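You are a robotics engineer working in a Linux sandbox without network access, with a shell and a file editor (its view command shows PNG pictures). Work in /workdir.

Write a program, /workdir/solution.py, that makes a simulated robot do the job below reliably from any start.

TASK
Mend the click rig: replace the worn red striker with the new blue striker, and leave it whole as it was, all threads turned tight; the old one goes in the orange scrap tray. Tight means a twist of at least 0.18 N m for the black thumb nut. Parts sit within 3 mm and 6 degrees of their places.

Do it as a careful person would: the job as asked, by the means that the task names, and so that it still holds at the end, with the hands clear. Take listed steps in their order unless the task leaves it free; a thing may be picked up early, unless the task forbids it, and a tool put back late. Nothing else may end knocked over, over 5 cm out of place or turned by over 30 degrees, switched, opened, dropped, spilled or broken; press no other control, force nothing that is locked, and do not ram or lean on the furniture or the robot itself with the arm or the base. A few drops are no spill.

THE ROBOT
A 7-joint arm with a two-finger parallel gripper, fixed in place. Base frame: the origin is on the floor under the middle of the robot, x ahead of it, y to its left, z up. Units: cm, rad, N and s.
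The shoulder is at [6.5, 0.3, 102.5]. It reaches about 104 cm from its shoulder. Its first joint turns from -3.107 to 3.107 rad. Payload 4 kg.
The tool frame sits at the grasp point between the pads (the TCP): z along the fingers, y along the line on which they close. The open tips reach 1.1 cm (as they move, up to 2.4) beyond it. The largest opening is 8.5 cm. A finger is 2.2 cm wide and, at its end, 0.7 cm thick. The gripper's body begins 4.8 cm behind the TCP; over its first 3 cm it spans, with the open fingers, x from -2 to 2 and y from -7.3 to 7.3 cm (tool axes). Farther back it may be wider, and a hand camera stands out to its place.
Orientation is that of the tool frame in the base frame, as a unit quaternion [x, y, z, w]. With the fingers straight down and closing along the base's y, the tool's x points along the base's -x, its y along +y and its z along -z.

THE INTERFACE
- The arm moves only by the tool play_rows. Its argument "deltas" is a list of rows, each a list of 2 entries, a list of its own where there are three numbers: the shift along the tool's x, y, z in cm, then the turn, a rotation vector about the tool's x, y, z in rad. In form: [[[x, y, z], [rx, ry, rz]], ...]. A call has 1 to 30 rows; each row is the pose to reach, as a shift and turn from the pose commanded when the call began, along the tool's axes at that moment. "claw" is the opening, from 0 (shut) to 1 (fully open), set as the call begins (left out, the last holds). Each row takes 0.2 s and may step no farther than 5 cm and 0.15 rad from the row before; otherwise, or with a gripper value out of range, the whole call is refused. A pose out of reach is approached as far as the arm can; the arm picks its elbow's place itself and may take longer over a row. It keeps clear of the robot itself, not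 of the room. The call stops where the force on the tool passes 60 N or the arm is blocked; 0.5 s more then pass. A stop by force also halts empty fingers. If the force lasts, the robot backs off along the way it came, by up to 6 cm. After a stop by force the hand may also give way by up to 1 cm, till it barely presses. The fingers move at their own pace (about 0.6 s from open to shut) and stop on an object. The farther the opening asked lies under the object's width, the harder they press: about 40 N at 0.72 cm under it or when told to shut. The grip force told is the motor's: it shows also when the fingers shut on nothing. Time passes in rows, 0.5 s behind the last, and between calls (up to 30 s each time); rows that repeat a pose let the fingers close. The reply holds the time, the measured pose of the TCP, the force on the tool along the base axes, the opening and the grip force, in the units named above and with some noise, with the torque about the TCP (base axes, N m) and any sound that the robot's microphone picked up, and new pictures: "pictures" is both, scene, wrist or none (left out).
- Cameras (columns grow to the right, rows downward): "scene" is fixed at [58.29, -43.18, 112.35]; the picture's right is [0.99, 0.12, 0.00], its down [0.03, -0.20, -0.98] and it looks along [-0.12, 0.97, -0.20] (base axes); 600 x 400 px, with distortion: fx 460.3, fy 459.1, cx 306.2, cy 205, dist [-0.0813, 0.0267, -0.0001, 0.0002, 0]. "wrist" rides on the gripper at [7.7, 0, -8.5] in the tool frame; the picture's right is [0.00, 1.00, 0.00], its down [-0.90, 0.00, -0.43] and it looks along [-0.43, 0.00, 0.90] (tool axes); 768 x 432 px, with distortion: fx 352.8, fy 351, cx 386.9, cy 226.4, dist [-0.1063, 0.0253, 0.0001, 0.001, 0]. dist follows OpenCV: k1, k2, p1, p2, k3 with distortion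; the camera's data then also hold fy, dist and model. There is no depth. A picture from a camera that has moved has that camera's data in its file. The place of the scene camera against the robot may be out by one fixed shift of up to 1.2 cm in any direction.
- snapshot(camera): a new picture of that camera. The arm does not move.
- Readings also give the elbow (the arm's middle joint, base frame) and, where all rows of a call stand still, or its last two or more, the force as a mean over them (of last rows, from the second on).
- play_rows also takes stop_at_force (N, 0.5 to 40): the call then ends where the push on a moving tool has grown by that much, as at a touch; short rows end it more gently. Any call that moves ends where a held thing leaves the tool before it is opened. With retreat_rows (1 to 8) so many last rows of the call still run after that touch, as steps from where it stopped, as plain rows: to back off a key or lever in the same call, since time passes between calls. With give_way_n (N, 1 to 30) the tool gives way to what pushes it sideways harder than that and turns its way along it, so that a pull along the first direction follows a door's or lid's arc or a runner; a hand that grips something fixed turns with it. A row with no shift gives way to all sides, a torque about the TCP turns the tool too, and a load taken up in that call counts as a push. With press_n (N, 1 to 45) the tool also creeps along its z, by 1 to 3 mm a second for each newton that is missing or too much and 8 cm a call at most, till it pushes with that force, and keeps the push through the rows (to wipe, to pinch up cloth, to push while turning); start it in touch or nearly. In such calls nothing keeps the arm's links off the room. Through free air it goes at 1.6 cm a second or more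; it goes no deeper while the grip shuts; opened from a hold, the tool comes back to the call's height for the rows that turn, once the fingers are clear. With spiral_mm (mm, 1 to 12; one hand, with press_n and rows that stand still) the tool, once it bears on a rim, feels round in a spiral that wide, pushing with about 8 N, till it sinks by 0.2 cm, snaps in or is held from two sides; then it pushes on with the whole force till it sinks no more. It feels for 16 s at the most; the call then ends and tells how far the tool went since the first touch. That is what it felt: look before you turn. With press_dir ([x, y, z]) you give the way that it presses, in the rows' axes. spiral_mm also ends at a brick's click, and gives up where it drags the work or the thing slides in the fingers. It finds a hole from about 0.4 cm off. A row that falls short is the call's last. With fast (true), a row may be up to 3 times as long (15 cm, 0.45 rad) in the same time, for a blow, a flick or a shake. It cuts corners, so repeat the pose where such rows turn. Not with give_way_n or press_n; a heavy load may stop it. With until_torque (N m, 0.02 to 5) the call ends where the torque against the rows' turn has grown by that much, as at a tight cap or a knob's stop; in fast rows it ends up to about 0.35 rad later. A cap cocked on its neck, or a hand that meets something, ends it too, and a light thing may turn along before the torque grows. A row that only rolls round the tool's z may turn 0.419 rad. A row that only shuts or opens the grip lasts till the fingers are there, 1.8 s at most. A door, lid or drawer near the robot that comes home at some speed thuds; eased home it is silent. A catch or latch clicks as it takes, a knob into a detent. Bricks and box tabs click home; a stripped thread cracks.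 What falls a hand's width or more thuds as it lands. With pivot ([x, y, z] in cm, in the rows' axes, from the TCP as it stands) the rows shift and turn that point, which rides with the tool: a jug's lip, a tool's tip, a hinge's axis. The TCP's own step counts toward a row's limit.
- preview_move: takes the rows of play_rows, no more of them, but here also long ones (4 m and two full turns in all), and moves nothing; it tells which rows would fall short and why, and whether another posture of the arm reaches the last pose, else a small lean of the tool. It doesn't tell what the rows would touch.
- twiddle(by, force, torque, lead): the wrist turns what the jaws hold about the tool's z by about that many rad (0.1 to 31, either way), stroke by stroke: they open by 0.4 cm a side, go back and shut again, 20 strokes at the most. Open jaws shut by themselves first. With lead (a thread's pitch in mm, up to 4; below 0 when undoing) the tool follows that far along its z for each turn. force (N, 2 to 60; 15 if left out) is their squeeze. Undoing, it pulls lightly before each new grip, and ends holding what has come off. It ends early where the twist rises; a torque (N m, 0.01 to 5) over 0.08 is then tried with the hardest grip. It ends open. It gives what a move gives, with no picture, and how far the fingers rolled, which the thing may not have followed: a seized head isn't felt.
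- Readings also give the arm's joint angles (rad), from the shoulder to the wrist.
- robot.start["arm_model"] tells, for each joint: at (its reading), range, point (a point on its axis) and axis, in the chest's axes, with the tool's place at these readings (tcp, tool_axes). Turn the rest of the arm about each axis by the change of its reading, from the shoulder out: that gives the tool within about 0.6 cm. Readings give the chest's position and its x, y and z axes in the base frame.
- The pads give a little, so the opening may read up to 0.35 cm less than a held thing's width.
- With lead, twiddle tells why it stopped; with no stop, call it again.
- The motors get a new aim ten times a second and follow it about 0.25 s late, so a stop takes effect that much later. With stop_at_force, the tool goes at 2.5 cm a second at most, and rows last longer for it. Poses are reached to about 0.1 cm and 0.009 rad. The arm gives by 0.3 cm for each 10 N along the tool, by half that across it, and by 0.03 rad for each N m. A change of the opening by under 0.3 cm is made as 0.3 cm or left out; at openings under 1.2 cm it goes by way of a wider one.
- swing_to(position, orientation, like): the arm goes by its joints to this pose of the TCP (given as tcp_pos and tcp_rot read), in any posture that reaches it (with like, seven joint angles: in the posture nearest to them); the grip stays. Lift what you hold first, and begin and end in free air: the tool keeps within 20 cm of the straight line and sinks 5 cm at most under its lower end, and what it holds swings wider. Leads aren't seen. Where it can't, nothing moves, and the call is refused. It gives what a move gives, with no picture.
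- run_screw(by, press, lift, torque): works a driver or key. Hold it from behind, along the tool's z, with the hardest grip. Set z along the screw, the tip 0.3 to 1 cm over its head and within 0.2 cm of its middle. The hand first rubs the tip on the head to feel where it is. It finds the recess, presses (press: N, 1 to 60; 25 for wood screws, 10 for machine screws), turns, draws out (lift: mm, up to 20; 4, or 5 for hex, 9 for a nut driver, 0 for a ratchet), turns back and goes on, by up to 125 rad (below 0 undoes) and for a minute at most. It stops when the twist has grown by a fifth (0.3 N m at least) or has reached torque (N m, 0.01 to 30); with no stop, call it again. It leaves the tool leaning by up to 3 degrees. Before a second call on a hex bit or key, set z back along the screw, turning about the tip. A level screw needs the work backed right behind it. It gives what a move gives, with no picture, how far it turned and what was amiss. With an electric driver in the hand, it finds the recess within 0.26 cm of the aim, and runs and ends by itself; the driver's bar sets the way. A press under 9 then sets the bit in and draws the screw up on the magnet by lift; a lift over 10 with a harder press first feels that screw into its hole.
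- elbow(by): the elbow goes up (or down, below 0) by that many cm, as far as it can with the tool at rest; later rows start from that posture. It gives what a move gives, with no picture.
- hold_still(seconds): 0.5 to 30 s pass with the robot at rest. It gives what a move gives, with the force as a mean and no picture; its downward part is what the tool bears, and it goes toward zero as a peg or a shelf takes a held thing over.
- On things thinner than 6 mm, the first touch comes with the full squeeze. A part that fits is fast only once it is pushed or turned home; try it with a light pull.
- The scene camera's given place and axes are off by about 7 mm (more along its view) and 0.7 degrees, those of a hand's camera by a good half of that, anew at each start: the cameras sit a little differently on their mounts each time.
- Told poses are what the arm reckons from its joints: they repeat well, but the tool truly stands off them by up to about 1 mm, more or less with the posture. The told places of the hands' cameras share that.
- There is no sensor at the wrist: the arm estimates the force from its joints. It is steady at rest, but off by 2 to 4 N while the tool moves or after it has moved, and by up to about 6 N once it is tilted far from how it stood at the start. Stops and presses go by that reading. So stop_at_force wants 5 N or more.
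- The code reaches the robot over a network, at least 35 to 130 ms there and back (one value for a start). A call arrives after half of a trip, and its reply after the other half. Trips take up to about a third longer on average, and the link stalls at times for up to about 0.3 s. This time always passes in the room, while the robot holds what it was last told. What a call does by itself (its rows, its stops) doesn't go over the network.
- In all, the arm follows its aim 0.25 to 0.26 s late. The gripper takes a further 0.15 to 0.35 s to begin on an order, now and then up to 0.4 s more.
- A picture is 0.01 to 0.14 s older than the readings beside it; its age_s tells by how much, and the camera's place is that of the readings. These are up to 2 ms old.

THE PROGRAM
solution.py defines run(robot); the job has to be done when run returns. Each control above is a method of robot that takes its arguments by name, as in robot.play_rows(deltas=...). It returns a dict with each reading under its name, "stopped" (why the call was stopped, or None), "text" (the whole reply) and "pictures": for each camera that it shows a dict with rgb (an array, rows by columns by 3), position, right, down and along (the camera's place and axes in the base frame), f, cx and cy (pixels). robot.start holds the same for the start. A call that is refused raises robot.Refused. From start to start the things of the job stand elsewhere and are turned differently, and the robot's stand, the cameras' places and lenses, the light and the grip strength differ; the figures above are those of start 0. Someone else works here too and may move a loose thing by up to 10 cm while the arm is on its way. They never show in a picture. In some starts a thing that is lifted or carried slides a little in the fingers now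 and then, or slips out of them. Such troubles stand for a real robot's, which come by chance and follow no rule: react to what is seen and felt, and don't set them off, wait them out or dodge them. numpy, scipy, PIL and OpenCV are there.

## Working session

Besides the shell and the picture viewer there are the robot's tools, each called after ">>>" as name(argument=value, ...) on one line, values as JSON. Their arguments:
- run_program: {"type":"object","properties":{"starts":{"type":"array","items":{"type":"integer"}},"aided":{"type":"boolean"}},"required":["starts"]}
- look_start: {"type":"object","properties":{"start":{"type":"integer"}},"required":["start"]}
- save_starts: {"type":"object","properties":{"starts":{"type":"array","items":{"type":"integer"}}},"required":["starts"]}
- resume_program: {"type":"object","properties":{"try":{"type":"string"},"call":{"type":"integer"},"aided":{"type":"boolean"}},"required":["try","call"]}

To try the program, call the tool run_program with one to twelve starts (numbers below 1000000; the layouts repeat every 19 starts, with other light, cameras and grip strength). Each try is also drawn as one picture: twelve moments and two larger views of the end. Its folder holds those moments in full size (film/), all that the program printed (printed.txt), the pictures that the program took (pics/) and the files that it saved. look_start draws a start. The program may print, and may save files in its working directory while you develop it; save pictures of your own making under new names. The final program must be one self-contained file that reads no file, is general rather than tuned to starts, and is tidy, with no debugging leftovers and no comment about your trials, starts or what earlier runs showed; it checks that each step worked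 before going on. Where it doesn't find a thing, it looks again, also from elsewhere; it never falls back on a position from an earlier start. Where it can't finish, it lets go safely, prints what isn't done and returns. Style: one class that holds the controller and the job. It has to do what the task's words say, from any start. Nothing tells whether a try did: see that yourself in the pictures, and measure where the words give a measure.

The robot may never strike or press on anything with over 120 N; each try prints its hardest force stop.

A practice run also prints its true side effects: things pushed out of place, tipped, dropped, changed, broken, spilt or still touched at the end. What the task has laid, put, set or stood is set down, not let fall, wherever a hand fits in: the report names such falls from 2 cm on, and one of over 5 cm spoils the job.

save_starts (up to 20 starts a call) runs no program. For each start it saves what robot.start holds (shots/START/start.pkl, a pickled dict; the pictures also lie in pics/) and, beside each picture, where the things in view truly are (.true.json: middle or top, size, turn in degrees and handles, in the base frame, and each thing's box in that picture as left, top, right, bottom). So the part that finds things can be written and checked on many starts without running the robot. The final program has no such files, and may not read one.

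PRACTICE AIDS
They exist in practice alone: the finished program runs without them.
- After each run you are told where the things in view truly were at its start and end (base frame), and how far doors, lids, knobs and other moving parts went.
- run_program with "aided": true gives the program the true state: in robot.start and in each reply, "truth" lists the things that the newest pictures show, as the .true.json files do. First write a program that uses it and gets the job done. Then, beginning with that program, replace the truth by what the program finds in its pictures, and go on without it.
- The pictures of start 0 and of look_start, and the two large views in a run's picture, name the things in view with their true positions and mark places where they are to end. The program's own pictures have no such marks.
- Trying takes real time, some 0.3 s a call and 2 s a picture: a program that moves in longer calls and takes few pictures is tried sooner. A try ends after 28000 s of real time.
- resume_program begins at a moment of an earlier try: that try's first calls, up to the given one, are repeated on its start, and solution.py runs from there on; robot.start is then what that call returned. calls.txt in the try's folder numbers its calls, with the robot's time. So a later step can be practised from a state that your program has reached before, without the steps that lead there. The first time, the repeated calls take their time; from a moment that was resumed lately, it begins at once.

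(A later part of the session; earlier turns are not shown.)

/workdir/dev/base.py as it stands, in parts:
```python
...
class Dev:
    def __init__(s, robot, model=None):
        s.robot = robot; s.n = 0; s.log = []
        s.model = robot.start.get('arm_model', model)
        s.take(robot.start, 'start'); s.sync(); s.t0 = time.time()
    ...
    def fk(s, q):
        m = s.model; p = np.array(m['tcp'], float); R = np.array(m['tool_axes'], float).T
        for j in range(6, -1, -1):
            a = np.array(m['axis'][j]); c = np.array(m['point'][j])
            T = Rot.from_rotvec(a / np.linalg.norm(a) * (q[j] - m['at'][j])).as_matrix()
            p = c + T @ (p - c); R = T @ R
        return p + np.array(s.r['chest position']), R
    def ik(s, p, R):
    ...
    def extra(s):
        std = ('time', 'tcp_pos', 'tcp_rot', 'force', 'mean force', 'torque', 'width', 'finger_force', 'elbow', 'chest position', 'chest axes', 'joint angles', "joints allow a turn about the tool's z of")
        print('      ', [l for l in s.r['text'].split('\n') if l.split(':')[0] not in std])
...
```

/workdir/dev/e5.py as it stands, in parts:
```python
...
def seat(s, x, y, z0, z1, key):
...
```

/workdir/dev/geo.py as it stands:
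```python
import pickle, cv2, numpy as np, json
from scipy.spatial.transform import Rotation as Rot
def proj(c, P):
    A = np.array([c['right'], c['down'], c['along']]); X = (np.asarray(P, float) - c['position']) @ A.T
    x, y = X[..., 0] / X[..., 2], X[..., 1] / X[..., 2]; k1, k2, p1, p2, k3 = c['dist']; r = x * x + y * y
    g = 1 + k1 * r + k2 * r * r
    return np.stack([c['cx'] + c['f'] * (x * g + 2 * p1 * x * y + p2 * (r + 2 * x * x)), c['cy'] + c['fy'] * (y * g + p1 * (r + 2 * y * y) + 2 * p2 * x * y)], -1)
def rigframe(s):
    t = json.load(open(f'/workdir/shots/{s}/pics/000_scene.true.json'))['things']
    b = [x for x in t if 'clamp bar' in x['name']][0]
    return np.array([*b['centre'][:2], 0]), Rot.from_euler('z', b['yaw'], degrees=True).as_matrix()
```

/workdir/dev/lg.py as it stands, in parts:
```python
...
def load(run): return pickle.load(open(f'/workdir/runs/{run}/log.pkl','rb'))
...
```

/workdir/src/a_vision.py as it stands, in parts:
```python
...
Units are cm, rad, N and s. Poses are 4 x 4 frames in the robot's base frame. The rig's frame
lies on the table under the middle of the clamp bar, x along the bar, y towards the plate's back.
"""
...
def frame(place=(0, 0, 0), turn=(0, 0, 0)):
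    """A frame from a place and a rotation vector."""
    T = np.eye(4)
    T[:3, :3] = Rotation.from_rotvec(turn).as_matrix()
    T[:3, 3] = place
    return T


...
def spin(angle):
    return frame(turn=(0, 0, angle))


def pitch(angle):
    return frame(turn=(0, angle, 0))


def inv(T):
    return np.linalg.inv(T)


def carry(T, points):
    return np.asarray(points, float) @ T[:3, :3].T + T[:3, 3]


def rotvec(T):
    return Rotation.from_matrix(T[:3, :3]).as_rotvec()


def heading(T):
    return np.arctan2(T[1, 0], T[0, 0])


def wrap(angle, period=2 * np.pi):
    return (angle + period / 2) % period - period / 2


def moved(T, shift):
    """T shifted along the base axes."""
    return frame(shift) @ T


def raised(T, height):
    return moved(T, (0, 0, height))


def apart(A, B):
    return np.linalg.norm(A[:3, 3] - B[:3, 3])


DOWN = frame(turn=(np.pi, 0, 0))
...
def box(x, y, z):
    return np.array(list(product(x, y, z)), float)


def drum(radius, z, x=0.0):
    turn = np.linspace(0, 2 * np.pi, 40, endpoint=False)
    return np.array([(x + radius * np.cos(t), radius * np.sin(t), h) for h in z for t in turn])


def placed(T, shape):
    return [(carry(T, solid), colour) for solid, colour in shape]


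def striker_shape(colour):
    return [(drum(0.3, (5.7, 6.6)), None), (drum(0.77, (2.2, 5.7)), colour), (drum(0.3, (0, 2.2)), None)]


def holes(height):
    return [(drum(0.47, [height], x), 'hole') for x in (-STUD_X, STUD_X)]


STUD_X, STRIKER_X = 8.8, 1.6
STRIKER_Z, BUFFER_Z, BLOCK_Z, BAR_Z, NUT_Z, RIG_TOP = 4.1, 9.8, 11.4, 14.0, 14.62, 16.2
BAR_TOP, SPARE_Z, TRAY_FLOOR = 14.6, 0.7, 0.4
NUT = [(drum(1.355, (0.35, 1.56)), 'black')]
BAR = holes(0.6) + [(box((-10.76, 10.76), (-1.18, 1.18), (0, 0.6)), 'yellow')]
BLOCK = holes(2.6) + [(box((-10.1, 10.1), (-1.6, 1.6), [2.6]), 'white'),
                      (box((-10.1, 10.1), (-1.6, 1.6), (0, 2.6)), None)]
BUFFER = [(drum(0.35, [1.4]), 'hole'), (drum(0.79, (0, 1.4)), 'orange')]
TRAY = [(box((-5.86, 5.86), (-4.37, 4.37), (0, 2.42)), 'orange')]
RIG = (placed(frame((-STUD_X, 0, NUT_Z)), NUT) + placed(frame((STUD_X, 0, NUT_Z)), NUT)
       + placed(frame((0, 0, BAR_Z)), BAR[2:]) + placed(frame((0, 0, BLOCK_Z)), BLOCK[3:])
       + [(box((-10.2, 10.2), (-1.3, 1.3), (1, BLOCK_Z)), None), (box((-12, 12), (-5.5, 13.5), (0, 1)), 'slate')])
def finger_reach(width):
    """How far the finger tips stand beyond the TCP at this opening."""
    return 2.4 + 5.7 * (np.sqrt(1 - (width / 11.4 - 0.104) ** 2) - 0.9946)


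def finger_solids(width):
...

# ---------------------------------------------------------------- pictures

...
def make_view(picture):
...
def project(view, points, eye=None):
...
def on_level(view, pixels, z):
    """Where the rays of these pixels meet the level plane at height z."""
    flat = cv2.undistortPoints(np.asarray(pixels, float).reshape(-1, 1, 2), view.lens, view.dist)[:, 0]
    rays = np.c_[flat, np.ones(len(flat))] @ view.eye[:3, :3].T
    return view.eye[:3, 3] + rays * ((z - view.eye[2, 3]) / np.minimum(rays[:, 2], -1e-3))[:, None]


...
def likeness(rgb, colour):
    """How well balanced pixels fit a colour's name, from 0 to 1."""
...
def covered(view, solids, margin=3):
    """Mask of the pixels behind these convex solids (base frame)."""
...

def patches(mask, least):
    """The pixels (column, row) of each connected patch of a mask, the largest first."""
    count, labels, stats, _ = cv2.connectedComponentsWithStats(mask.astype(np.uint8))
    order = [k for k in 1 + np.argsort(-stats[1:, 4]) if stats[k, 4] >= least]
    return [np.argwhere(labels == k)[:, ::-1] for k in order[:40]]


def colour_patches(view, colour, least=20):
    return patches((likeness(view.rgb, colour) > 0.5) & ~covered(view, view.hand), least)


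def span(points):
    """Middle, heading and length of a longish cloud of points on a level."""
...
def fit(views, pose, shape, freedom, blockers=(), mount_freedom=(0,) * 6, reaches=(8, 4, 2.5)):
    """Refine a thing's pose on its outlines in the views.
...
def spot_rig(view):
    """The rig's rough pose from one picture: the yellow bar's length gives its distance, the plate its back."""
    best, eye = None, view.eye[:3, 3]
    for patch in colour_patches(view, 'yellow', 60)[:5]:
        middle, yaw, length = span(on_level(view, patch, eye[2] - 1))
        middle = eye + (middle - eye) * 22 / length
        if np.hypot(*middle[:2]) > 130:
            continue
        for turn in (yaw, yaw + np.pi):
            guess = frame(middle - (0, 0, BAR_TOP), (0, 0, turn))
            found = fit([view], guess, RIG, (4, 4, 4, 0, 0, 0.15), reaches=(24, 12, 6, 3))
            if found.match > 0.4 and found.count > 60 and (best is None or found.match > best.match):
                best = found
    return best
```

```bash
cd /workdir && sed -i 's/if found.match > 0.4 and found.count > 60/if found.match > 0.62 and found.count > 60/' src/a_vision.py && cat >> src/a_vision.py <<'E'


def dark_spots(view, level):
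    """Places on a level where the picture shows a small dark spot, such as a hole."""
    grey = view.rgb.mean(-1)
    size = int(1.8 * view.lens[0, 0] / (view.eye[2, 3] - level)) | 1
    around = cv2.morphologyEx(grey, cv2.MORPH_CLOSE, np.ones((size, size), np.uint8))
    mask = (around > 140) & (grey < 0.68 * around) & ~covered(view, view.hand)
    spots = [on_level(view, patch, level) for patch in patches(mask, 12, 150)]
    return [spot.mean(0) for spot in spots if 0.4 < span(spot)[2] < 1.5]


def is_bare(view, points, blockers):
    """Whether these points of the table are mostly in sight and all of one plain grey."""
    pixels = np.rint(project(view, points)).astype(int)
    hidden = covered(view, list(view.hand) + list(blockers))
    pixels = pixels[np.all((pixels >= 0) & (pixels < hidden.shape[::-1]), axis=1)]
    pixels = pixels[~hidden[pixels[:, 1], pixels[:, 0]]]
    if len(pixels) < len(points) / 2:
        return False
    colours = view.rgb[pixels[:, 1], pixels[:, 0]]
    plain = (np.ptp(colours, axis=1) < 35) & (colours.mean(1) > 0.6 * np.median(colours))
    return np.median(colours) > 100 and plain.mean() > 0.985
E
python3 - <<'E'
import re
p='/workdir/src/a_vision.py'; s=open(p).read()
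s=s.replace("def patches(mask, least):","def patches(mask, least, most=40):").replace("order[:40]","order[:most]")
open(p,'w').write(s)
E
cat > src/b_job.py <<'E'


# ---------------------------------------------------------------- parts and room

def new_part(name, shape, colour, home, width, opening, low, draw, squeeze=0.0, offset=0.0):
    """A loose part, its frame in the middle of its foot.

    home: its place in the rig. width, opening, squeeze: the jaws on it, around it and as asked.
    low: the finger tips' height over its foot. draw: how deep it sits in or on its seat.
    offset: how far from its middle a long part is held, so that the camera sees one of its holes.
    """
    points = np.concatenate([solid for solid, _ in shape])
    return SimpleNamespace(name=name, shape=shape, colour=colour, home=home, pose=home, width=width, opening=opening,
                           low=low, draw=draw, squeeze=squeeze, offset=offset, long=offset > 0,
                           bounds=(points.min(0), points.max(0)))


def hold_on(part, yaw, tilt):
    """The tool's frame in a part's frame, for jaws that close across its axis."""
    pad = 0.7
    height = part.low + pad * np.cos(tilt) + 1.1 * abs(np.sin(tilt))
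    return (spin(yaw) @ frame((part.offset, 0, height)) @ DOWN @ pitch(tilt)
            @ frame((0, 0, pad - finger_reach(part.width))))


def hand_balls(opening):
    """Fingers, links, palm, camera and wrist as balls (x, y, z, radius) in the tool's frame."""
    tip, half = finger_reach(opening), opening / 2
    balls = [(x, side * (half + 0.35 + 0.15 * back), tip - 0.35 - back, 0.35)
             for x in (-0.75, 0, 0.75) for side in (-1, 1) for back in (0, 0.7, 1.4, 2.1, 2.8)]
    balls += [(x, side * (half + y), z, 1.2) for x in (-0.7, 0.7) for side in (-1, 1)
              for y, z in ((1.3, -2.6), (1.8, -4.5), (2.6, -6.5))]
    balls += [(0, 0, -7, 2.3), (-4.3, 0, -8.7, 2.0), (8, 0, -9.2, 2.0), (5.5, 0, -10.5, 1.2)]
    return np.array(balls + [(0, 0, -z, 4.3 if z < 18 else 5.5) for z in (11.5, 15, 20, 25, 31)])


def gap(points, pose, bounds):
    """Distances of points from a box, below zero inside it."""
    local = carry(inv(pose), points)
    out = np.maximum(bounds[0] - local, local - bounds[1])
    return np.linalg.norm(np.maximum(out, 0), axis=1) + np.minimum(out.max(1), 0)


# Boxes in the rig's frame that the hand keeps out of: table, room behind the rig, plate, mouse, guide, posts, studs.
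FIXTURES = [np.array(corners, float) for corners in (
    [(-90, -90, -9), (90, 90, 0)], [(-40, 17, 0), (40, 60, 27)], [(-12, -5.5, -1), (12, 13.5, 1)],
    [(-3.5, -3, 0), (3.5, 10, 5)], [(-10.2, -1.3, 0), (10.2, 1.3, 6.3)],
    *([(x - r, -r, 0), (x + r, r, top)] for x in (-STUD_X, STUD_X) for r, top in ((0.8, BLOCK_Z), (0.4, RIG_TOP))))]
STAND = np.array([(-1.2, -1.2, -SPARE_Z), (1.2, 1.2, 2.2)])

ARM_SPAN, WRIST_BACK, FULL_OPENING = 72.0, 31.0, 8.5
THREAD_PITCH, NUT_TORQUE, NUT_ENTERED = 1.25, 0.4, 0.8
ON_TABLE, ON_SEAT = (1.0, 1.0, 0, 0, 0, 0.15), (0.03, 0.03, 0.4, 0, 0, 0)


class RigMender:
    """Moves the arm and does the job. InterruptedError ends one attempt at a step; RuntimeError ends the job."""

    def __init__(self, robot):
        self.robot = robot
        self.arm = robot.start['arm_model']
        self.chest = np.eye(4)
        self.chest[:3, :3] = np.array(robot.start['chest axes'], float).T
        self.chest[:3, 3] = robot.start['chest position']
        self.shoulder = carry(self.chest, self.arm['point'][1])
        self.mount = np.eye(4)
        self.rig = self.tray = self.stand = self.held = self.grip = None
        self.parts = []
        self.read(robot.start)
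        self.aim = self.tool

    # ------------------------------------------------------------ the arm

    def read(self, reply):
        self.tool = frame(reply['tcp_pos'], Rotation.from_quat(reply['tcp_rot']).as_rotvec())
        self.width = reply['width']
        self.stopped = reply.get('stopped') or ''

    def check_hold(self):
        """Notice when the held part has gone."""
        part = self.held
        if part and ('left the tool' in self.stopped or self.width < part.width - 0.65):
            self.held = None
            raise InterruptedError(f'the {part.name} slipped out of the fingers')

    def forward(self, joints):
        T = np.eye(4)
        T[:3, :3], T[:3, 3] = np.array(self.arm['tool_axes']).T, self.arm['tcp']
        for k in reversed(range(7)):
            turn = frame(self.arm['point'][k], np.array(self.arm['axis'][k]) * (joints[k] - self.arm['at'][k]))
            T = turn @ frame(-np.array(self.arm['point'][k])) @ T
        return self.chest @ T

    def wrist_from_shoulder(self, goal):
        return carry(goal, (0, 0, -WRIST_BACK)) - self.shoulder

    def posture(self, goal):
        """Joint angles for a tool pose, elbow up and away from all limits, or None."""
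        wrist = self.wrist_from_shoulder(goal)
        if np.linalg.norm(wrist) > ARM_SPAN + 0.5:
            return None
        bearing = np.arctan2(wrist[1], wrist[0])

        def misfit(joints):
            T = self.forward(joints)
            return np.r_[T[:3, 3] - goal[:3, 3], 30 * rotvec(T @ inv(goal)), 3 * joints[2]]

        solved = least_squares(misfit, (bearing, 0.6, 0, 1.3, 0, 1.2, wrap(heading(goal) - bearing)), method='lm')
        low, high = np.array(self.arm['range']).T
        fits = solved.cost < 0.01 and np.all((solved.x > low + 0.08) & (solved.x < high - 0.08)) and solved.x[5] > 0.3
        return solved.x if fits else None

    def within_reach(self, goal):
        """The pose, drawn level towards the shoulder as far as the arm needs."""
        wrist = self.wrist_from_shoulder(goal)
        room = np.sqrt(max(ARM_SPAN ** 2 - wrist[2] ** 2, 0)) / np.hypot(*wrist[:2])
        return moved(goal, np.r_[wrist[:2] * min(room - 1, 0), 0])

    def line(self, goal, step=3.0, rest=1, **options):
        """Go straight to a pose; tell whether the tool got there unhindered."""
        while True:
            way = inv(self.aim) @ goal
            shift, turn = way[:3, 3], rotvec(way)
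            count = int(np.ceil(max(np.linalg.norm(shift) / step, np.linalg.norm(turn) / 0.12, 1)))
            shares = [k / count for k in range(1, min(count, 30 - rest) + 1)]
            shares += [1.0] * rest if shares[-1] == 1 else []
            rows = [[(shift * share).tolist(), (turn * share).tolist()] for share in shares]
            self.read(self.robot.play_rows(deltas=rows, **options))
            share = shares[-1]
            if "row's line" in self.stopped:
                share = (inv(self.aim) @ self.tool)[:3, 3] @ shift / max(shift @ shift, 1e-9)
            self.aim = self.aim @ frame(shift * share, turn * share)
            if apart(self.aim, self.tool) > 0.6 or 'press_n' in options or 'measured one' in self.stopped:
                self.aim = self.tool
            if self.held:
                self.held.pose = self.tool @ self.grip
            self.check_hold()
            if self.stopped or share == 1:
                return not self.stopped

    def must_go(self, goal, **options):
        if not self.line(goal, **options):
            raise InterruptedError('the arm met something on its way')

    def swing(self, goal):
        joints = self.posture(goal)
        if joints is None:
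            raise InterruptedError('a pose is out of reach')
        try:
            self.read(self.robot.swing_to(position=goal[:3, 3].tolist(), like=joints.tolist(),
                                          orientation=Rotation.from_matrix(goal[:3, :3]).as_quat().tolist()))
        except self.robot.Refused as refusal:
            raise InterruptedError(f'the arm refused a swing ({refusal})')
        self.aim = self.tool if self.stopped else goal
        if self.held:
            self.held.pose = self.tool @ self.grip
        self.check_hold()
        if self.stopped:
            raise InterruptedError('the arm met something on its way')

    def over(self, goal):
        """The pose above this one at which hand and load pass over the rig."""
        hang = 3.5 if not self.held else max(3.5, np.linalg.norm(self.grip[:3, 3]))
        return self.within_reach(raised(goal, max(self.rig[2, 3] + RIG_TOP + hang + 3 - goal[2, 3], 0)))

    def rise(self):
        goal = self.over(self.aim)
        if goal[2, 3] > self.aim[2, 3] + 0.3:
            self.must_go(goal, rest=0)

    def travel(self, goal):
        """Up, across and down to a pose."""
        self.rise()
        top = self.over(goal)
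        self.swing(top)
        if apart(top, goal) > 3:
            self.must_go(goal, step=1.5, stop_at_force=15) if False else self.must_go(goal, step=2.0, rest=2)
        else:
            self.must_go(goal, rest=1)

    def jaws(self, width):
        self.line(self.aim, rest=0, claw=width / FULL_OPENING)

    def feel(self, goal, force=6):
        """Creep towards a pose until something is touched; give the distance left."""
        self.line(goal, step=0.2, rest=0, stop_at_force=force)
        return apart(self.tool, goal) if self.stopped else 0.0

    def twiddle(self, angle, **options):
        reply = self.robot.twiddle(by=angle, lead=np.copysign(THREAD_PITCH, angle), force=30, **options)
        self.read(reply)
        self.aim = self.tool
        return reply

    # ------------------------------------------------------------ room for the hand

    def obstacles(self, skip=()):
        boxes = [(self.rig, bounds) for bounds in FIXTURES]
        boxes += [(thing.pose, thing.bounds) for thing in self.parts + [self.tray]
                  if thing and thing.pose is not None and not any(thing is other for other in skip)]
        return boxes + ([] if self.stand is None else [(self.stand, STAND)])

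    def choose(self, options, opening, skip, lift):
        """Of (cost, tool pose) options, the pose that leaves the hand most room and that the arm can rise from."""
        balls, boxes, ranked = hand_balls(opening), self.obstacles(skip), []
        for cost, goal in options:
            points = carry(goal, balls[:, :3])
            room = np.array([(gap(points, pose, bounds) - balls[:, 3]).min() for pose, bounds in boxes])
            if room.min() > -0.15:
                ranked.append((cost + (np.maximum(1 - room, 0) ** 2).sum(), len(ranked), goal))
        for _, _, goal in sorted(ranked):
            if all(self.posture(pose) is not None for pose in (goal, raised(goal, lift), self.over(goal))):
                return goal
        return None

    def twist(self, goal):
        """How far the tool is turned from pointing its camera along the rig, as a cost."""
        return 0.15 * abs(wrap(heading(goal) - heading(self.rig)))

    def spins(self, part):
        return (0, np.pi) if part.long else np.arange(24) * np.pi / 12

    def plan_grip(self, part):
        """The tool's pose on a part: upright if possible, else leaning."""
        level = heading(self.rig) - heading(part.pose) if not part.long else 0
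        goals = [(tilt, part.pose @ hold_on(part, level + yaw, tilt))
                 for yaw in self.spins(part) for tilt in (0, 0.25, 0.4) if tilt == 0 or not part.long]
        goal = self.choose([(6 * tilt + self.twist(goal), goal) for tilt, goal in goals], part.opening, [part], 5)
        if goal is None:
            raise InterruptedError(f'there is no room to take the {part.name}')
        return goal

    def plan_place(self, part, pose):
        """The part's pose at a place, turned about its axis so that the hand has room."""
        start = heading(pose) - heading(pose @ inv(self.grip))
        goals = [pose @ inv(self.grip)] if part.long else [
            pose @ spin(start + yaw) @ inv(self.grip) for yaw in self.spins(part)]
        goal = self.choose([(self.twist(goal), goal) for goal in goals], part.opening, [part], part.draw + 1)
        return None if goal is None else goal @ self.grip

    # ------------------------------------------------------------ seeing

    def look(self):
        view = make_view(self.robot.snapshot(camera='wrist')['pictures']['wrist'])
        view.eye = view.told @ self.mount
        view.hand = [carry(self.tool, solid) for solid in finger_solids(self.width)]
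        return view

    def lookout(self, x, y, yaw=0.0, height=24.0):
        """A pose for looking down on the table, in the rig's frame."""
        return self.within_reach(self.rig @ frame((x, y, height), (0, 0, yaw)) @ DOWN)

    def blockers(self, part, pose):
        """Solids that may stand between the camera and a part at this pose."""
        top = carry(pose, (0, 0, part.bounds[1][2]))[2] - self.rig[2, 3]
        studs = [carry(self.rig, drum(0.4 if top > BLOCK_Z else 0.8, (top, RIG_TOP), x)) for x in (-STUD_X, STUD_X)]
        others = [other for other in self.parts if other is not part and other.pose is not None]
        solids = [carry(other.pose, solid) for other in others for solid, colour in other.shape if colour != 'hole']
        return (studs if top < RIG_TOP - 0.5 else []) + [
            solid for solid in solids if solid[:, 2].max() > self.rig[2, 3] + top - 0.3]

    def match(self, view, part, guess, freedom, reaches=(12, 6, 3, 2.5)):
        """The part's pose near a guess, if the picture bears it out."""
        found = fit([view], guess, part.shape, freedom, self.blockers(part, guess), reaches=reaches)
        return found.pose if found.match > 0.6 and found.count >= (40 if part.long else 10) else None

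    def ground(self, place):
        """The height of what lies under a place: the rig's plate or the table."""
        x, y, _ = carry(inv(self.rig), place)
        return self.rig[2, 3] + (1.0 if abs(x) < 12 and -5.5 < y < 13.5 else 0.0)

    def guesses(self, view, part, foot=0.0):
        """Rough upright poses for a part, from the patches of its colour or from its two holes."""
        level, turn = self.rig[2, 3] + foot, heading(self.rig if part.pose is None else part.pose)
        height, size = part.bounds[1][2], part.bounds[1] - part.bounds[0]
        if part.colour == 'white':
            found = [span(np.array(pair)) for pair in combinations(dark_spots(view, level + height), 2)]
            found = [entry for entry in found if abs(entry[2] - 2 * STUD_X) < 0.7]
        else:
            middle = np.mean([solid[:, 2].mean() for solid, colour in part.shape if colour == part.colour])
            found = [span(on_level(view, patch, level + middle)) for patch in colour_patches(view, part.colour)]
            found = [entry for entry in found if 0.6 * size[0] < entry[2] < 1.5 * np.linalg.norm(size)]
        for place, yaw, _ in found:
            yaw = turn + wrap(yaw - turn, np.pi) if size[0] > 1.2 * size[1] else turn
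            if np.hypot(*(place - self.rig[:3, 3])[:2]) < 60:
                yield frame((place[0], place[1], self.ground(place) + foot), (0, 0, yaw))

    def sight(self, view, part, foot=0.0):
        """A part's pose in this picture: on its seat, where it was last, or wherever else it stands."""
        if part.pose is not None and part.home is not None and self.near_seat(part):
            for guess in (raised(part.home, max(part.pose[2, 3] - part.home[2, 3], 0)), part.home):
                pose = self.match(view, part, guess, ON_SEAT)
                if pose is not None:
                    return pose
        guesses = list(self.guesses(view, part, foot))
        if part.pose is not None:
            last = part.pose[:3, 3]
            guesses.sort(key=lambda guess: apart(guess, part.pose))
            guesses.insert(0, frame((last[0], last[1], self.ground(last) + foot), (0, 0, heading(part.pose))))
        for guess in guesses[:8]:
            pose = self.match(view, part, guess, ON_TABLE[:5] + (0.15 if part.bounds[1][0] > 2 else 0,))
            if pose is not None and not any(other is not part and other.pose is not None and other.colour == part.colour
                                            and apart(other.pose, pose) < 1.2 for other in self.parts):
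                return pose
        return None

    def near_seat(self, part):
        x, y, z = (inv(part.home) @ part.pose)[:3, 3]
        return np.hypot(x, y) < 1.0 and z > -1

    def find(self, part, foot=0.0):
        """Look for a part from above where it was last, then from all round the rig."""
        places = [(x, y) for y in (-10, 6) for x in (-22, 0, 24)]
        if part.pose is not None:
            x, y, _ = (inv(self.rig) @ part.pose)[:3, 3]
            places = [(x + 2, y), (x + 9, y - 5)] + sorted(places, key=lambda p: np.hypot(p[0] - x, p[1] - y))
        for k, (x, y) in enumerate(places):
            self.travel(self.lookout(x, y, height=24 if k == 0 else 29))
            if k == 1 and not self.held:
                self.jaws(FULL_OPENING)
            pose = self.sight(self.look(), part, foot)
            if pose is not None:
                part.pose = pose
                return
        raise RuntimeError(f'the {part.name} is nowhere to be seen')

    def find_rig(self):
        """The rig's rough pose from the scene camera, or else from the hand's camera as the arm looks around."""
        found = spot_rig(make_view(self.robot.start['pictures']['scene']))
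        for bearing in (0, 0.8, -0.8, 1.6, -1.6):
            if found:
                break
            self.swing(moved(spin(bearing) @ frame((45, 0, 10)) @ DOWN, self.shoulder))
            found = spot_rig(make_view(self.robot.snapshot(camera='scene')['pictures']['scene'])) or spot_rig(self.look())
        if not found:
            raise RuntimeError('the rig is nowhere to be seen')
        self.rig = found.pose

    def survey(self):
        """Fix the rig's pose and the camera's seat on the hand, from three sides and by a touch on the bar."""
        self.find_rig()
        views = []
        for x, y, yaw, height in ((2, 0, 0, 29), (0, 1, np.pi / 2, 25), (-3, 0, np.pi, 25), (3, 0, 0, 23)):
            self.travel(self.lookout(x, y, yaw, height))
            views.append(self.look())
            found = fit(views[-1:], self.rig, RIG, (3, 3, 3, 0, 0, 0.1), reaches=(64, 32, 16, 8, 4))
            found = found if found.match > 0.62 else spot_rig(views[-1])
            if not found:
                views.pop()
                continue
            self.rig = found.pose
        if len(views) < 3:
            raise RuntimeError('the rig cannot be made out from close by')
        mount_freedom = (1, 1, 1, 0.02, 0.02, 0.02)
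        found = fit(views, self.rig, RIG, (1, 1, 1, 0, 0, 0.05), (), mount_freedom, (32, 16, 8, 4))
        self.rig = found.pose
        self.jaws(0)
        touch = self.rig @ frame((0, 0, BAR_TOP + finger_reach(0))) @ DOWN
        self.must_go(raised(touch, 3))
        self.feel(raised(touch, -3))
        for _ in range(3):
            first = self.tool[2, 3]
            self.must_go(raised(self.aim, 0.8))
            if self.feel(raised(touch, -3), 5) and abs(self.tool[2, 3] - first) < 0.06:
                break
        else:
            raise RuntimeError('the clamp bar cannot be felt')
        sunk = (self.tool[2, 3] + first) / 2 - touch[2, 3]
        self.rig = raised(self.rig, sunk)
        self.mount = inv(views[0].told) @ raised(views[0].told @ found.mount, sunk)
        for view in views:
            view.eye = view.told @ self.mount
        found = fit(views, self.rig, RIG, (1, 1, 0, 0, 0, 0.05), (), mount_freedom, (6, 3, 2.5))
        if found.match < 0.62:
            raise RuntimeError('the pictures of the rig do not agree')
        self.rig, self.mount = found.pose, self.mount @ found.mount

    def see_grip(self):
        """Measure how the held part lies in the fingers: it can slide along them and pitch between them."""
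        part = self.held
        middle = frame((0, 0, finger_reach(part.width) - 0.7))
        found = fit([self.look()], self.tool @ middle, placed(inv(middle) @ self.grip, part.shape),
                    (0.2, 0.02, 0.2, 0.002, 0.03, 0.003), reaches=(16, 8, 4, 2.5))
        return inv(self.tool) @ found.pose @ inv(middle) @ self.grip if found.match > 0.5 else None

    # ------------------------------------------------------------ handling

    def reach_for(self, part, foot=0.0):
        """Find a part and bring the open jaws around it, after a last look from close by."""
        self.find(part, foot)
        self.jaws(part.opening)
        for _ in range(4):
            goal = self.plan_grip(part)
            hover = raised(goal, max(part.bounds[1][2] - part.low + 2, 4.5 if part.long else 3.5))
            self.travel(hover) if apart(hover, self.aim) > 1.5 else self.must_go(hover)
            pose = self.sight(self.look(), part, foot)
            if pose is None:
                raise InterruptedError(f'the {part.name} is no longer where it was seen')
            shift, part.pose = pose @ inv(part.pose), pose
            if apart(shift @ goal, goal) < 0.6 and abs(heading(shift)) < 0.08:
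                goal = shift @ goal
                self.must_go(raised(goal, hover[2, 3] - goal[2, 3] - 0.8), step=0.4, rest=0)
                self.must_go(goal, step=0.4, rest=2, stop_at_force=10)
                return
        raise InterruptedError(f'the {part.name} does not keep still')

    def take(self, part):
        """Take over a part that the jaws have shut on, and draw it clear."""
        if abs(self.width - part.width) > 0.35:
            raise InterruptedError(f'the fingers missed the {part.name}')
        self.held, self.grip = part, inv(self.tool) @ part.pose
        centre = inv(self.tool) @ frame(carry(part.pose, (0, 0, part.low)))
        self.grip = moved(self.grip, (0, -centre[1, 3], 0))
        part.seen = self.see_grip()
        seated = part.pose[2, 3] > self.ground(part.pose[:3, 3]) + 0.4
        self.must_go(raised(self.aim, part.draw + 1 if seated else 1), step=0.3, rest=0, stop_at_force=20)
        self.rise()

    def pick(self, part, foot=0.0):
        self.reach_for(part, foot)
        self.jaws(part.squeeze)
        self.take(part)

    def unscrew(self, nut):
        self.reach_for(nut)
        if not self.near_seat(nut):
            self.jaws(nut.squeeze)
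            return self.take(nut)
        grip = inv(self.tool) @ nut.pose
        for _ in range(6):
            self.twiddle(-31)
            nut.pose = self.tool @ grip
            if 'come off' in self.stopped:
                return self.take(nut)
            if self.stopped:
                break
        raise InterruptedError(f'the {nut.name} did not come off')

    def update_grip(self):
        """Follow a slide of the held part since it was taken."""
        part, seen = self.held, self.see_grip()
        if seen is not None and part.seen is not None:
            slide = seen @ inv(part.seen)
            if apart(seen, part.seen) > 0.08 or np.linalg.norm(rotvec(slide)) > 0.012:
                self.grip, part.seen = slide @ self.grip, seen

    def release(self):
        part, self.held = self.held, None
        self.jaws(part.opening)
        self.must_go(raised(self.aim, max(part.bounds[1][2] - part.low + 2, 4)), step=0.8)

    def spots(self, part):
        """Places on the table in front of the rig, clear of all that is known, the handiest first."""
        low, high = part.bounds
        plan = box(np.linspace(low[0], high[0], 9), (low[1], high[1]), [0.5])
        boxes = self.obstacles([part])[1:]
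        for x, y in sorted(product(range(-24, 25, 3), (-11.5, -15, -18.5)),
                           key=lambda p: np.hypot(p[0] - part.spot[0], p[1] - part.spot[1])):
            pose = self.rig @ frame((x, y, 0))
            if min(gap(carry(pose, plan), *entry).min() for entry in boxes) > 3.5:
                yield pose

    def park(self, part):
        """Set the held part down on a bare piece of the table."""
        low, high = part.bounds
        patch = box(np.arange(low[0] - 1.5, high[0] + 1.5, 0.3), np.arange(low[1] - 2, high[1] + 2, 0.3), [0])
        for spot, _ in zip(self.spots(part), range(10)):
            pose = self.plan_place(part, spot)
            if pose is None:
                continue
            aside = self.rig[:3, 1] * (7 if part.long else 0)
            self.travel(self.over(moved(pose @ inv(self.grip), aside)))
            if not is_bare(self.look(), carry(spot, patch), [carry(part.pose, solid) for solid, _ in part.shape]):
                continue
            self.travel(raised(pose, 2.5) @ inv(self.grip))
            self.update_grip()
            self.must_go(raised(pose, 1.2) @ inv(self.grip), step=0.4, rest=0, stop_at_force=10)
            if self.feel(raised(pose, -1) @ inv(self.grip)):
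                part.pose = pose
                return self.release()
        raise RuntimeError(f'there is no free place for the {part.name}')

    def insert(self, part, pose, depth):
        """Lower the held part into or onto its seat, feeling for the way in where it meets a rim."""
        for attempt in range(4):
            self.update_grip()
            self.must_go(raised(pose, depth + 0.6) @ inv(self.grip), step=0.4, rest=2)
            goal = pose @ inv(self.grip)
            self.feel(raised(goal, -0.5))
            for _ in range(2):
                if self.tool[2, 3] - goal[2, 3] < 0.25:
                    break
                down = self.aim[:3, :3].T @ (0, 0, -1)
                self.line(self.aim, rest=2, press_n=10, spiral_mm=3 + attempt, press_dir=down.tolist())
                if self.tool[2, 3] - goal[2, 3] > 0.25:
                    self.feel(raised(self.aim, goal[2, 3] - self.aim[2, 3] - 0.5), 10)
            if self.stopped or 'press' not in self.stopped:
                if abs(self.tool[2, 3] - goal[2, 3]) < 0.25:
                    return
            self.must_go(raised(self.aim, goal[2, 3] + depth + 1.5 - self.aim[2, 3]), step=0.4)
        raise InterruptedError(f'the {part.name} would not go on its seat')

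    def bring(self, part, pose, depth):
        pose = self.plan_place(part, pose)
        if pose is None:
            raise InterruptedError(f'there is no room to seat the {part.name}')
        self.travel(raised(pose, depth + 2.5) @ inv(self.grip))
        self.insert(part, pose, depth)

    def confirm(self, part):
        """Make sure by a look that a part sits in its place."""
        pose = self.match(self.look(), part, part.home, ON_SEAT)
        if pose is None or apart(pose, part.home) > 0.22:
            raise InterruptedError(f'the {part.name} does not sit right')
        part.pose = part.home

    def attempt(self, step, *arguments):
        """Do a step, starting it anew after a slip, a miss or a part that has been moved."""
        for _ in range(6):
            try:
                return step(*arguments)
            except InterruptedError as trouble:
                print(f'trying again: {trouble}')
                self.regroup()
        raise RuntimeError('the same step went wrong again and again')

    def regroup(self):
        """Get the hand empty and clear."""
        if self.held:
            try:
                self.line(raised(self.aim, 3), step=0.5)
                self.park(self.held)
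            except InterruptedError:
                pass
        if not self.held:
            self.jaws(max(self.width, 3.4))
            self.line(raised(self.aim, 2), step=0.5)

    # ------------------------------------------------------------ the job

    def take_off(self, part):
        self.unscrew(part) if part.colour == 'black' else self.pick(part)
        self.park(part)

    def put_on(self, part, foot=0.0):
        self.pick(part, foot)
        self.bring(part, part.home, part.draw)
        self.release()
        self.confirm(part)

    def screw_on(self, nut):
        self.pick(nut)
        self.bring(nut, raised(nut.home, NUT_ENTERED), nut.draw - NUT_ENTERED)
        self.held = None
        for _ in range(6):
            reply = self.twiddle(31, torque=NUT_TORQUE)
            if 'twist' in self.stopped and reply['fingers rolled'] < 0.3:
                break
        else:
            raise InterruptedError(f'the {nut.name} does not tighten')
        self.must_go(raised(self.aim, 3.5), step=0.8)
        self.confirm(nut)

    def scrap(self, striker):
        """Lay the striker in the tray: its tip goes on the floor while it leans far over."""
        self.pick(striker)
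        self.find(self.tray)
        tray, options = self.tray.pose, []
        for yaw, lean in product(np.arange(24) * np.pi / 12, (0.9, 1.05)):
            pose = tray @ spin(yaw) @ frame((3, 0, TRAY_FLOOR + 0.25)) @ pitch(-lean)
            goal = pose @ spin(-heading(inv(self.grip))) @ inv(self.grip)
            options.append((np.sin(yaw) ** 2 - 2 * lean, goal))
        goal = self.choose(options, striker.opening, [striker, self.tray], 4)
        if goal is None:
            raise InterruptedError('there is no room to reach into the tray')
        self.travel(raised(goal, 4))
        pose = self.match(self.look(), self.tray, tray, ON_TABLE)
        if pose is None or apart(pose, tray) > 0.8:
            raise InterruptedError('the tray is no longer where it was seen')
        self.must_go(raised(goal, 1.5), step=0.4, rest=0, stop_at_force=10)
        self.feel(raised(goal, -0.3), 5)
        self.release()

    def mend(self):
        at = lambda x, z: self.rig @ frame((x, 0, z))
        self.todo = ['find the rig']
        self.survey()
        nuts = [new_part('thumb nut', NUT, 'black', at(x, NUT_Z), 2.8, 4.4, 0.35, 1.6) for x in (-STUD_X, STUD_X)]
        bar = new_part('clamp bar', BAR, 'yellow', at(0, BAR_Z), 2.4, 4.0, 0.13, 2.2, offset=2.0)
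        block = new_part('coil block', BLOCK, 'white', at(0, BLOCK_Z), 3.2, 5.0, 0.7, 4.8, offset=2.0)
        self.tray = new_part('scrap tray', TRAY, 'orange', None, 0, 0, 0, 0)
        new = new_part('new striker', striker_shape('blue'), 'blue', None, 1.6, 3.4, 3.6, 2.2)
        self.parts = nuts + [bar, block]
        for part, spot in zip(self.parts, ((18, -11.5), (21, -18.5), (0, -18.5), (0, -11.5))):
            part.spot = spot
        self.find(self.tray)
        new.pose = self.rig @ frame((22, 4, SPARE_Z))
        self.find(new, SPARE_Z)
        self.stand = new.pose
        self.parts.append(new)
        for part in nuts + [bar, block]:
            self.attempt(self.take_off, part)
        self.travel(self.lookout(2, -10))
        view = self.look()
        red = likeness(view.rgb, 'red')
        side = max((-STRIKER_X, STRIKER_X), key=lambda x: red[covered(
            view, [carry(at(x, STRIKER_Z), drum(0.6, (2.4, 5)))], 0)].mean())
        old = new_part('worn striker', striker_shape('red'), 'red', at(side, STRIKER_Z), 1.6, 3.4, 3.6, 2.2)
        buffer, other = (new_part('buffer', BUFFER, 'orange', at(x, BUFFER_Z), 1.55, 3.4, 0.25, 0.9, squeeze=1.25)
                         for x in (side, -side))
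        self.parts += [old, buffer, other,
                       new_part('good striker', new.shape, 'blue', at(-side, STRIKER_Z), 1.6, 3.4, 3.6, 2.2)]
        buffer.spot, new.home = (-18, -15), old.home
        self.attempt(self.take_off, buffer)
        self.attempt(self.scrap, old)
        self.attempt(self.put_on, new, SPARE_Z)
        for part in (buffer, block, bar):
            self.attempt(self.put_on, part)
        for nut in nuts:
            self.attempt(self.screw_on, nut)
        self.travel(self.lookout(-12, -4, height=28))
        self.look()


def run(robot):
    mender = RigMender(robot)
    try:
        mender.mend()
    except (RuntimeError, InterruptedError) as trouble:
        print(f'not finished: {trouble}')
E
```

```text
(no output)
```

```bash
cd /workdir && python3 - <<'E'
p='src/b_job.py'; s=open(p).read()
def rep(a,b):
    global s
    assert s.count(a)==1,(s.count(a),a)
    s=s.replace(a,b)
rep('''        top = self.over(goal)
        self.swing(top)
        if apart(top, goal) > 3:
            self.must_go(goal, step=1.5, stop_at_force=15) if False else self.must_go(goal, step=2.0, rest=2)
        else:
            self.must_go(goal, rest=1)
''','''        self.swing(self.over(goal))
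        self.must_go(goal, step=2.0)
''')
rep('''low=low, draw=draw, squeeze=squeeze, offset=offset, long=offset > 0,
''','''low=low, draw=draw, squeeze=squeeze, offset=offset, long=offset > 0, foot=0.0,
''')
s=s.replace("def guesses(self, view, part, foot=0.0)","def guesses(self, view, part)").replace("def sight(self, view, part, foot=0.0)","def sight(self, view, part)")
s=s.replace("def find(self, part, foot=0.0)","def find(self, part)").replace("def reach_for(self, part, foot=0.0)","def reach_for(self, part)")
s=s.replace(", part, foot)",", part)").replace("self.rig[2, 3] + foot","self.rig[2, 3] + part.foot").replace(") + foot)",") + part.foot)")
rep('''                if pose is not None:
                    return pose
        guesses''','''                if pose is not None:
                    return part.home if apart(pose, part.home) < 0.2 else pose
        guesses''')
rep('''        self.find(part, foot)
''','')
rep('"""Find a part and bring','"""Bring')
rep('the open jaws around it, after','the open jaws around a part, after')
rep('''        self.find_rig()
        views = []
''','''        self.find_rig()
        self.swing(self.lookout(2, -12, height=36))
        views = []
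''')
rep('''        self.rig, self.mount = found.pose, self.mount @ found.mount
''','''        self.rig, self.mount = found.pose, self.mount @ found.mount
        for view in views:
            view.eye = view.told @ self.mount
        return views
''')
a=s.index("    def take(self, part):"); b=s.index("    def update_grip(self):")
s=s[:a]+'''    def pick(self, part):
        """Take a part that has just been found, a nut off its thread, and draw it clear."""
        self.reach_for(part)
        grip = inv(self.tool) @ part.pose
        if part.shape is NUT and self.near_seat(part):
            for _ in range(6):
                self.twiddle(-31)
                part.pose = self.tool @ grip
                if self.stopped:
                    break
        else:
            self.jaws(part.squeeze)
        if abs(self.width - part.width) > 0.35:
            raise InterruptedError(f'the fingers missed the {part.name}')
        # The pads centre the part and square it up; only its slide and pitch between them are free.
        turned = np.pi if part.long and grip[0, 0] < 0 else 0
        self.grip = frame((grip[0, 3], 0, grip[2, 3])) @ pitch(np.arctan2(-grip[0, 2], -grip[2, 2])) @ DOWN @ spin(turned)
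        self.held = part
        part.seen = self.see_grip()
        seated = part.pose[2, 3] > self.ground(part.pose[:3, 3]) + 0.4
        self.must_go(raised(self.aim, part.draw + 1 if seated else 1), step=0.3, rest=0, stop_at_force=20)
        self.rise()

'''+s[b:]
rep('''                self.grip, part.seen = slide @ self.grip, seen
''','''                self.grip, part.seen = slide @ self.grip, seen
                part.pose = self.tool @ self.grip
''')
a=s.index("    def insert(self"); b=s.index("    def confirm(self")
s=s[:a]+'''    def seat(self, part, place, depth):
        """Lower the held part into or onto its seat, feeling for the way in where it meets a rim."""
        pose = self.plan_place(part, place)
        if pose is None:
            raise InterruptedError(f'there is no room to seat the {part.name}')
        self.travel(raised(pose, depth + 2.5) @ inv(self.grip))
        for spiral in (3, 4, 5):
            self.update_grip()
            self.must_go(raised(pose, depth + 0.6) @ inv(self.grip), step=0.4, rest=2)
            self.feel(raised(pose, -0.5) @ inv(self.grip))
            for _ in range(2):
                if part.pose[2, 3] > pose[2, 3] + 0.25:
                    self.line(self.aim, rest=2, press_n=10, spiral_mm=spiral, press_dir=(-self.aim[2, :3]).tolist())
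                if part.pose[2, 3] > pose[2, 3] + 0.25:
                    self.feel(raised(self.aim, pose[2, 3] - part.pose[2, 3] - 0.5), 10)
            self.update_grip()
            if abs(part.pose[2, 3] - pose[2, 3]) < 0.25:
                return
            self.must_go(raised(self.aim, pose[2, 3] + depth + 2 - part.pose[2, 3]), step=0.4)
        raise InterruptedError(f'the {part.name} would not go on its seat')

'''+s[b:]
rep('''        self.unscrew(part) if part.colour == 'black' else self.pick(part)
''','''        self.find(part)
        self.pick(part)
''')
rep('''    def put_on(self, part, foot=0.0):
        self.pick(part, foot)
        self.bring(part, part.home, part.draw)
        self.release()
        self.confirm(part)
''','''    def put_on(self, part):
        self.find(part)
        if part.pose is not part.home:
            self.pick(part)
            self.seat(part, part.home, part.draw)
            self.release()
            self.confirm(part)
''')
rep('''        self.pick(nut)
        self.bring(nut,''','''        self.find(nut)
        self.pick(nut)
        self.seat(nut,''')
rep('''        start = heading(pose) - heading(pose @ inv(self.grip))
        goals = [pose @ inv(self.grip)] if part.long else [
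            pose @ spin(start + yaw) @ inv(self.grip) for yaw in self.spins(part)]
''','''        goals = [pose @ spin(yaw) @ inv(self.grip) for yaw in self.spins(part)[:1 if part.long else None]]
''')
a=s.index("    def scrap(self"); b=s.index("    def mend(self")
s=s[:a]+'''    def plan_scrap(self, striker):
        options = []
        for yaw, lean in product(np.arange(24) * np.pi / 12, (0.9, 1.05)):
            pose = self.tray.pose @ spin(yaw) @ frame((3, 0, TRAY_FLOOR + 0.25)) @ pitch(-lean)
            options.append((np.sin(yaw) ** 2 - 2 * lean, pose @ inv(self.grip)))
        goal = self.choose(options, striker.opening, [striker, self.tray], 4)
        if goal is None:
            raise InterruptedError('there is no room to reach into the tray')
        return goal

    def scrap(self, striker):
        """Lay the striker in the tray: its tip goes on the floor while it leans far over."""
        self.find(striker)
        self.pick(striker)
        for _ in range(4):
            self.find(self.tray)
            self.update_grip()
            goal = self.plan_scrap(striker)
            self.travel(raised(goal, 4))
            pose = self.match(self.look(), self.tray, self.tray.pose, ON_TABLE)
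            if pose is not None and apart(pose, self.tray.pose) < 0.8:
                self.must_go(raised(goal, 1.5), step=0.4, rest=0, stop_at_force=10)
                self.feel(raised(goal, -0.3), 5)
                return self.release()
        raise InterruptedError('the tray does not keep still')

'''+s[b:]
rep("        self.survey()\n","        views = self.survey()\n")
rep('''        self.find(self.tray)
        new.pose = self.rig @ frame((22, 4, SPARE_Z))
        self.find(new, SPARE_Z)
''','''        new.foot = SPARE_Z
        for thing in (self.tray, new):
            thing.pose = next((pose for pose in (self.sight(view, thing) for view in views) if pose is not None), None)
            self.find(thing)
''')
rep('''        self.attempt(self.put_on, new, SPARE_Z)
        for part in (buffer, block, bar):''','''        for part in (new, buffer, block, bar):''')
open(p,'w').write(s)
E
cat > dev/t2.py <<'E'
import sys,pickle,time,json; sys.path[:0]=['/workdir/dev']
exec(open('/workdir/src/a_vision.py').read()+open('/workdir/src/b_job.py').read())
from geo import rigframe
np.set_printoptions(precision=2, suppress=True, linewidth=170)
def rig(s):
    o,Q=rigframe(s%19); T=np.eye(4); T[:3,:3]=Q; T[:3,3]=o+[0,0,75]; return T
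def desc(m,g):
    if g is None: return 'NONE'
    l=inv(m.rig)@g; return f'{np.degrees(heading(l)):.0f}/{np.degrees(np.arccos(min(1,-l[2,2]))):.0f}'
for s in range(19):
    r=pickle.load(open(f'/workdir/shots/{s}/start.pkl','rb')); m=RigMender(SimpleNamespace(start=r)); m.rig=rig(s); t0=time.time()
    at=lambda x,z,y=0: m.rig@frame((x,y,z))
    th=json.load(open(f'/workdir/shots/{s}/pics/000_scene.true.json'))['things']; tr=[x for x in th if 'tray' in x['name']][0]
    m.tray=new_part('tray',TRAY,'orange',None,0,0,0,0); m.tray.pose=frame((*tr.get('top',tr.get('centre'))[:2],75),(0,0,np.radians(tr['yaw'])))
    out=f'{s} sh{carry(inv(m.rig),m.shoulder)[:2].round(0)} look'
    for a in [(2,-12,0,36),(2,0,0,29),(0,1,np.pi/2,25),(-3,0,np.pi,25),(24,4,0,24),(-24,4,0,24),(2,-18.5,0,24),(2,-18.5,0,3),(-24,-10,0,29)]: out+='+' if m.posture(m.lookout(*a)) is not None else '-'
    old=new_part('old',striker_shape('red'),'red',at(-1.6,STRIKER_Z),1.6,3.4,3.6,2.2)
    good=new_part('g',striker_shape('blue'),'blue',at(1.6,STRIKER_Z),1.6,3.4,3.6,2.2)
    ob=new_part('b',BUFFER,'orange',at(1.6,BUFFER_Z),1.55,3.4,0.25,0.9)
    new=new_part('n',striker_shape('blue'),'blue',at(22,0.7,4),1.6,3.4,3.6,2.2); m.stand=new.pose
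    bar=new_part('clamp bar', BAR, 'yellow', at(0, 0,-18.5), 2.4, 4.0, 0.13, 2.2, offset=2.0)
    block=new_part('coil block', BLOCK, 'white', at(0,0,-11.5), 3.2, 5.0, 0.7, 4.8, offset=2.0)
    nut=new_part('thumb nut', NUT, 'black', at(8.8, NUT_Z), 2.8, 4.4, 0.35, 1.6)
    m.parts=[old,good,ob,new,bar,block]
    def hold(p):
        m.held=None; g=m.plan_grip(p); grip=inv(g)@p.pose
        m.grip=frame((grip[0,3],0,grip[2,3]))@pitch(np.arctan2(-grip[0,2],-grip[2,2]))@DOWN; m.held=p; return g
    out+=' nut '+desc(m,hold(nut))+' bar '+desc(m,hold(bar))+' old '+desc(m,hold(old))
    g=m.plan_scrap(old); out+=' tray '+desc(m,g)+str(m.posture(g)[4:]); m.parts=m.parts[1:]
    out+=' new '+desc(m,hold(new)); p=m.plan_place(new,old.home); out+=' in '+desc(m,None if p is None else p@inv(m.grip))
    print(out,f'{time.time()-t0:.1f}s')
E
python3 dev/t2.py
```

```text
0 sh[-12. -54.] look+++++++++ nut 0/0 bar 0/0 old 0/0 tray 15/60[ 0.91  1.56 -2.31] new 0/0 in 0/0 0.4s
1 sh[-21. -48.] look+++++++++ nut 0/0 bar 0/0 old 0/0 tray 0/60[ 0.82  1.55 -2.51] new 0/0 in 0/0 0.4s
2 sh[-12. -54.] look+++++++++ nut 0/0 bar 0/0 old 0/0 tray 15/60[ 0.91  1.56 -2.31] new 0/0 in 0/0 0.4s
3 sh[-22. -57.] look+++++++++ nut 0/0 bar 0/0 old 0/0 tray 0/60[ 0.89  1.74 -2.19] new 0/14 in -30/14 0.4s
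4 sh[-20. -60.] look+++++++++ nut 0/0 bar 0/0 old 0/0 tray 15/60[ 1.    1.44 -2.29] new 15/14 in 30/14 0.4s
5 sh[-20. -59.] look+++++++++ nut 0/0 bar 0/0 old 0/0 tray 15/60[ 1.    1.44 -2.29] new 15/14 in 30/14 0.4s
6 sh[-12. -55.] look+++++++++ nut 0/0 bar 0/0 old 0/0 tray 15/60[ 0.91  1.56 -2.31] new 0/0 in 0/0 0.4s
7 sh[-12. -55.] look+++++++++ nut 0/0 bar 0/0 old 0/0 tray 15/60[ 0.91  1.56 -2.31] new 0/0 in 0/0 0.4s
8 sh[-12. -54.] look+++++++++ nut 0/0 bar 0/0 old 0/0 tray 15/60[ 0.91  1.56 -2.31] new 0/0 in 0/0 0.4s
9 sh[-12. -55.] look+++++++++ nut 0/0 bar 0/0 old 0/0 tray 15/60[ 0.91  1.56 -2.31] new 0/0 in 0/0 0.4s
10 sh[  3. -59.] look+++++++++ nut 0/0 bar 0/0 old 0/0 tray 70/60[ 1.86  0.93 -2.78] new 0/0 in 0/0 0.5s
11 sh[-12. -55.] look+++++++++ nut 0/0 bar 0/0 old 0/0 tray 15/60[ 0.91  1.56 -2.31] new 0/0 in 0/0 0.4s
12 sh[ -7. -55.] look+++++++++ nut 0/0 bar 0/0 old 0/0 tray 15/60[ 0.89  1.69 -2.23] new 0/0 in 0/0 0.4s
13 sh[-12. -55.] look+++++++++ nut 0/0 bar 0/0 old 0/0 tray 15/60[ 0.91  1.56 -2.32] new 0/0 in 0/0 0.4s
14 sh[-11. -48.] look+++++++++ nut 0/0 bar 0/0 old 0/0 tray 29/60[ 1.16  1.16 -2.8 ] new 0/0 in 0/0 0.5s
15 sh[-12. -54.] look+++++++++ nut 0/0 bar 0/0 old 0/0 tray 15/60[ 0.91  1.56 -2.31] new 0/0 in 0/0 0.4s
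16 sh[-20. -59.] look+++++++++ nut -0/0 bar -0/0 old -0/0 tray 15/60[ 1.    1.45 -2.27] new 15/14 in -30/14 0.4s
17 sh[-22. -59.] look+++++++++ nut 0/0 bar 0/0 old 0/0 tray 15/60[ 1.02  1.42 -2.29] new 30/14 in -30/14 0.4s
18 sh[-20. -59.] look+++++++++ nut 0/0 bar 0/0 old 0/0 tray 15/60[ 1.    1.44 -2.29] new 15/14 in 30/14 0.4s
```

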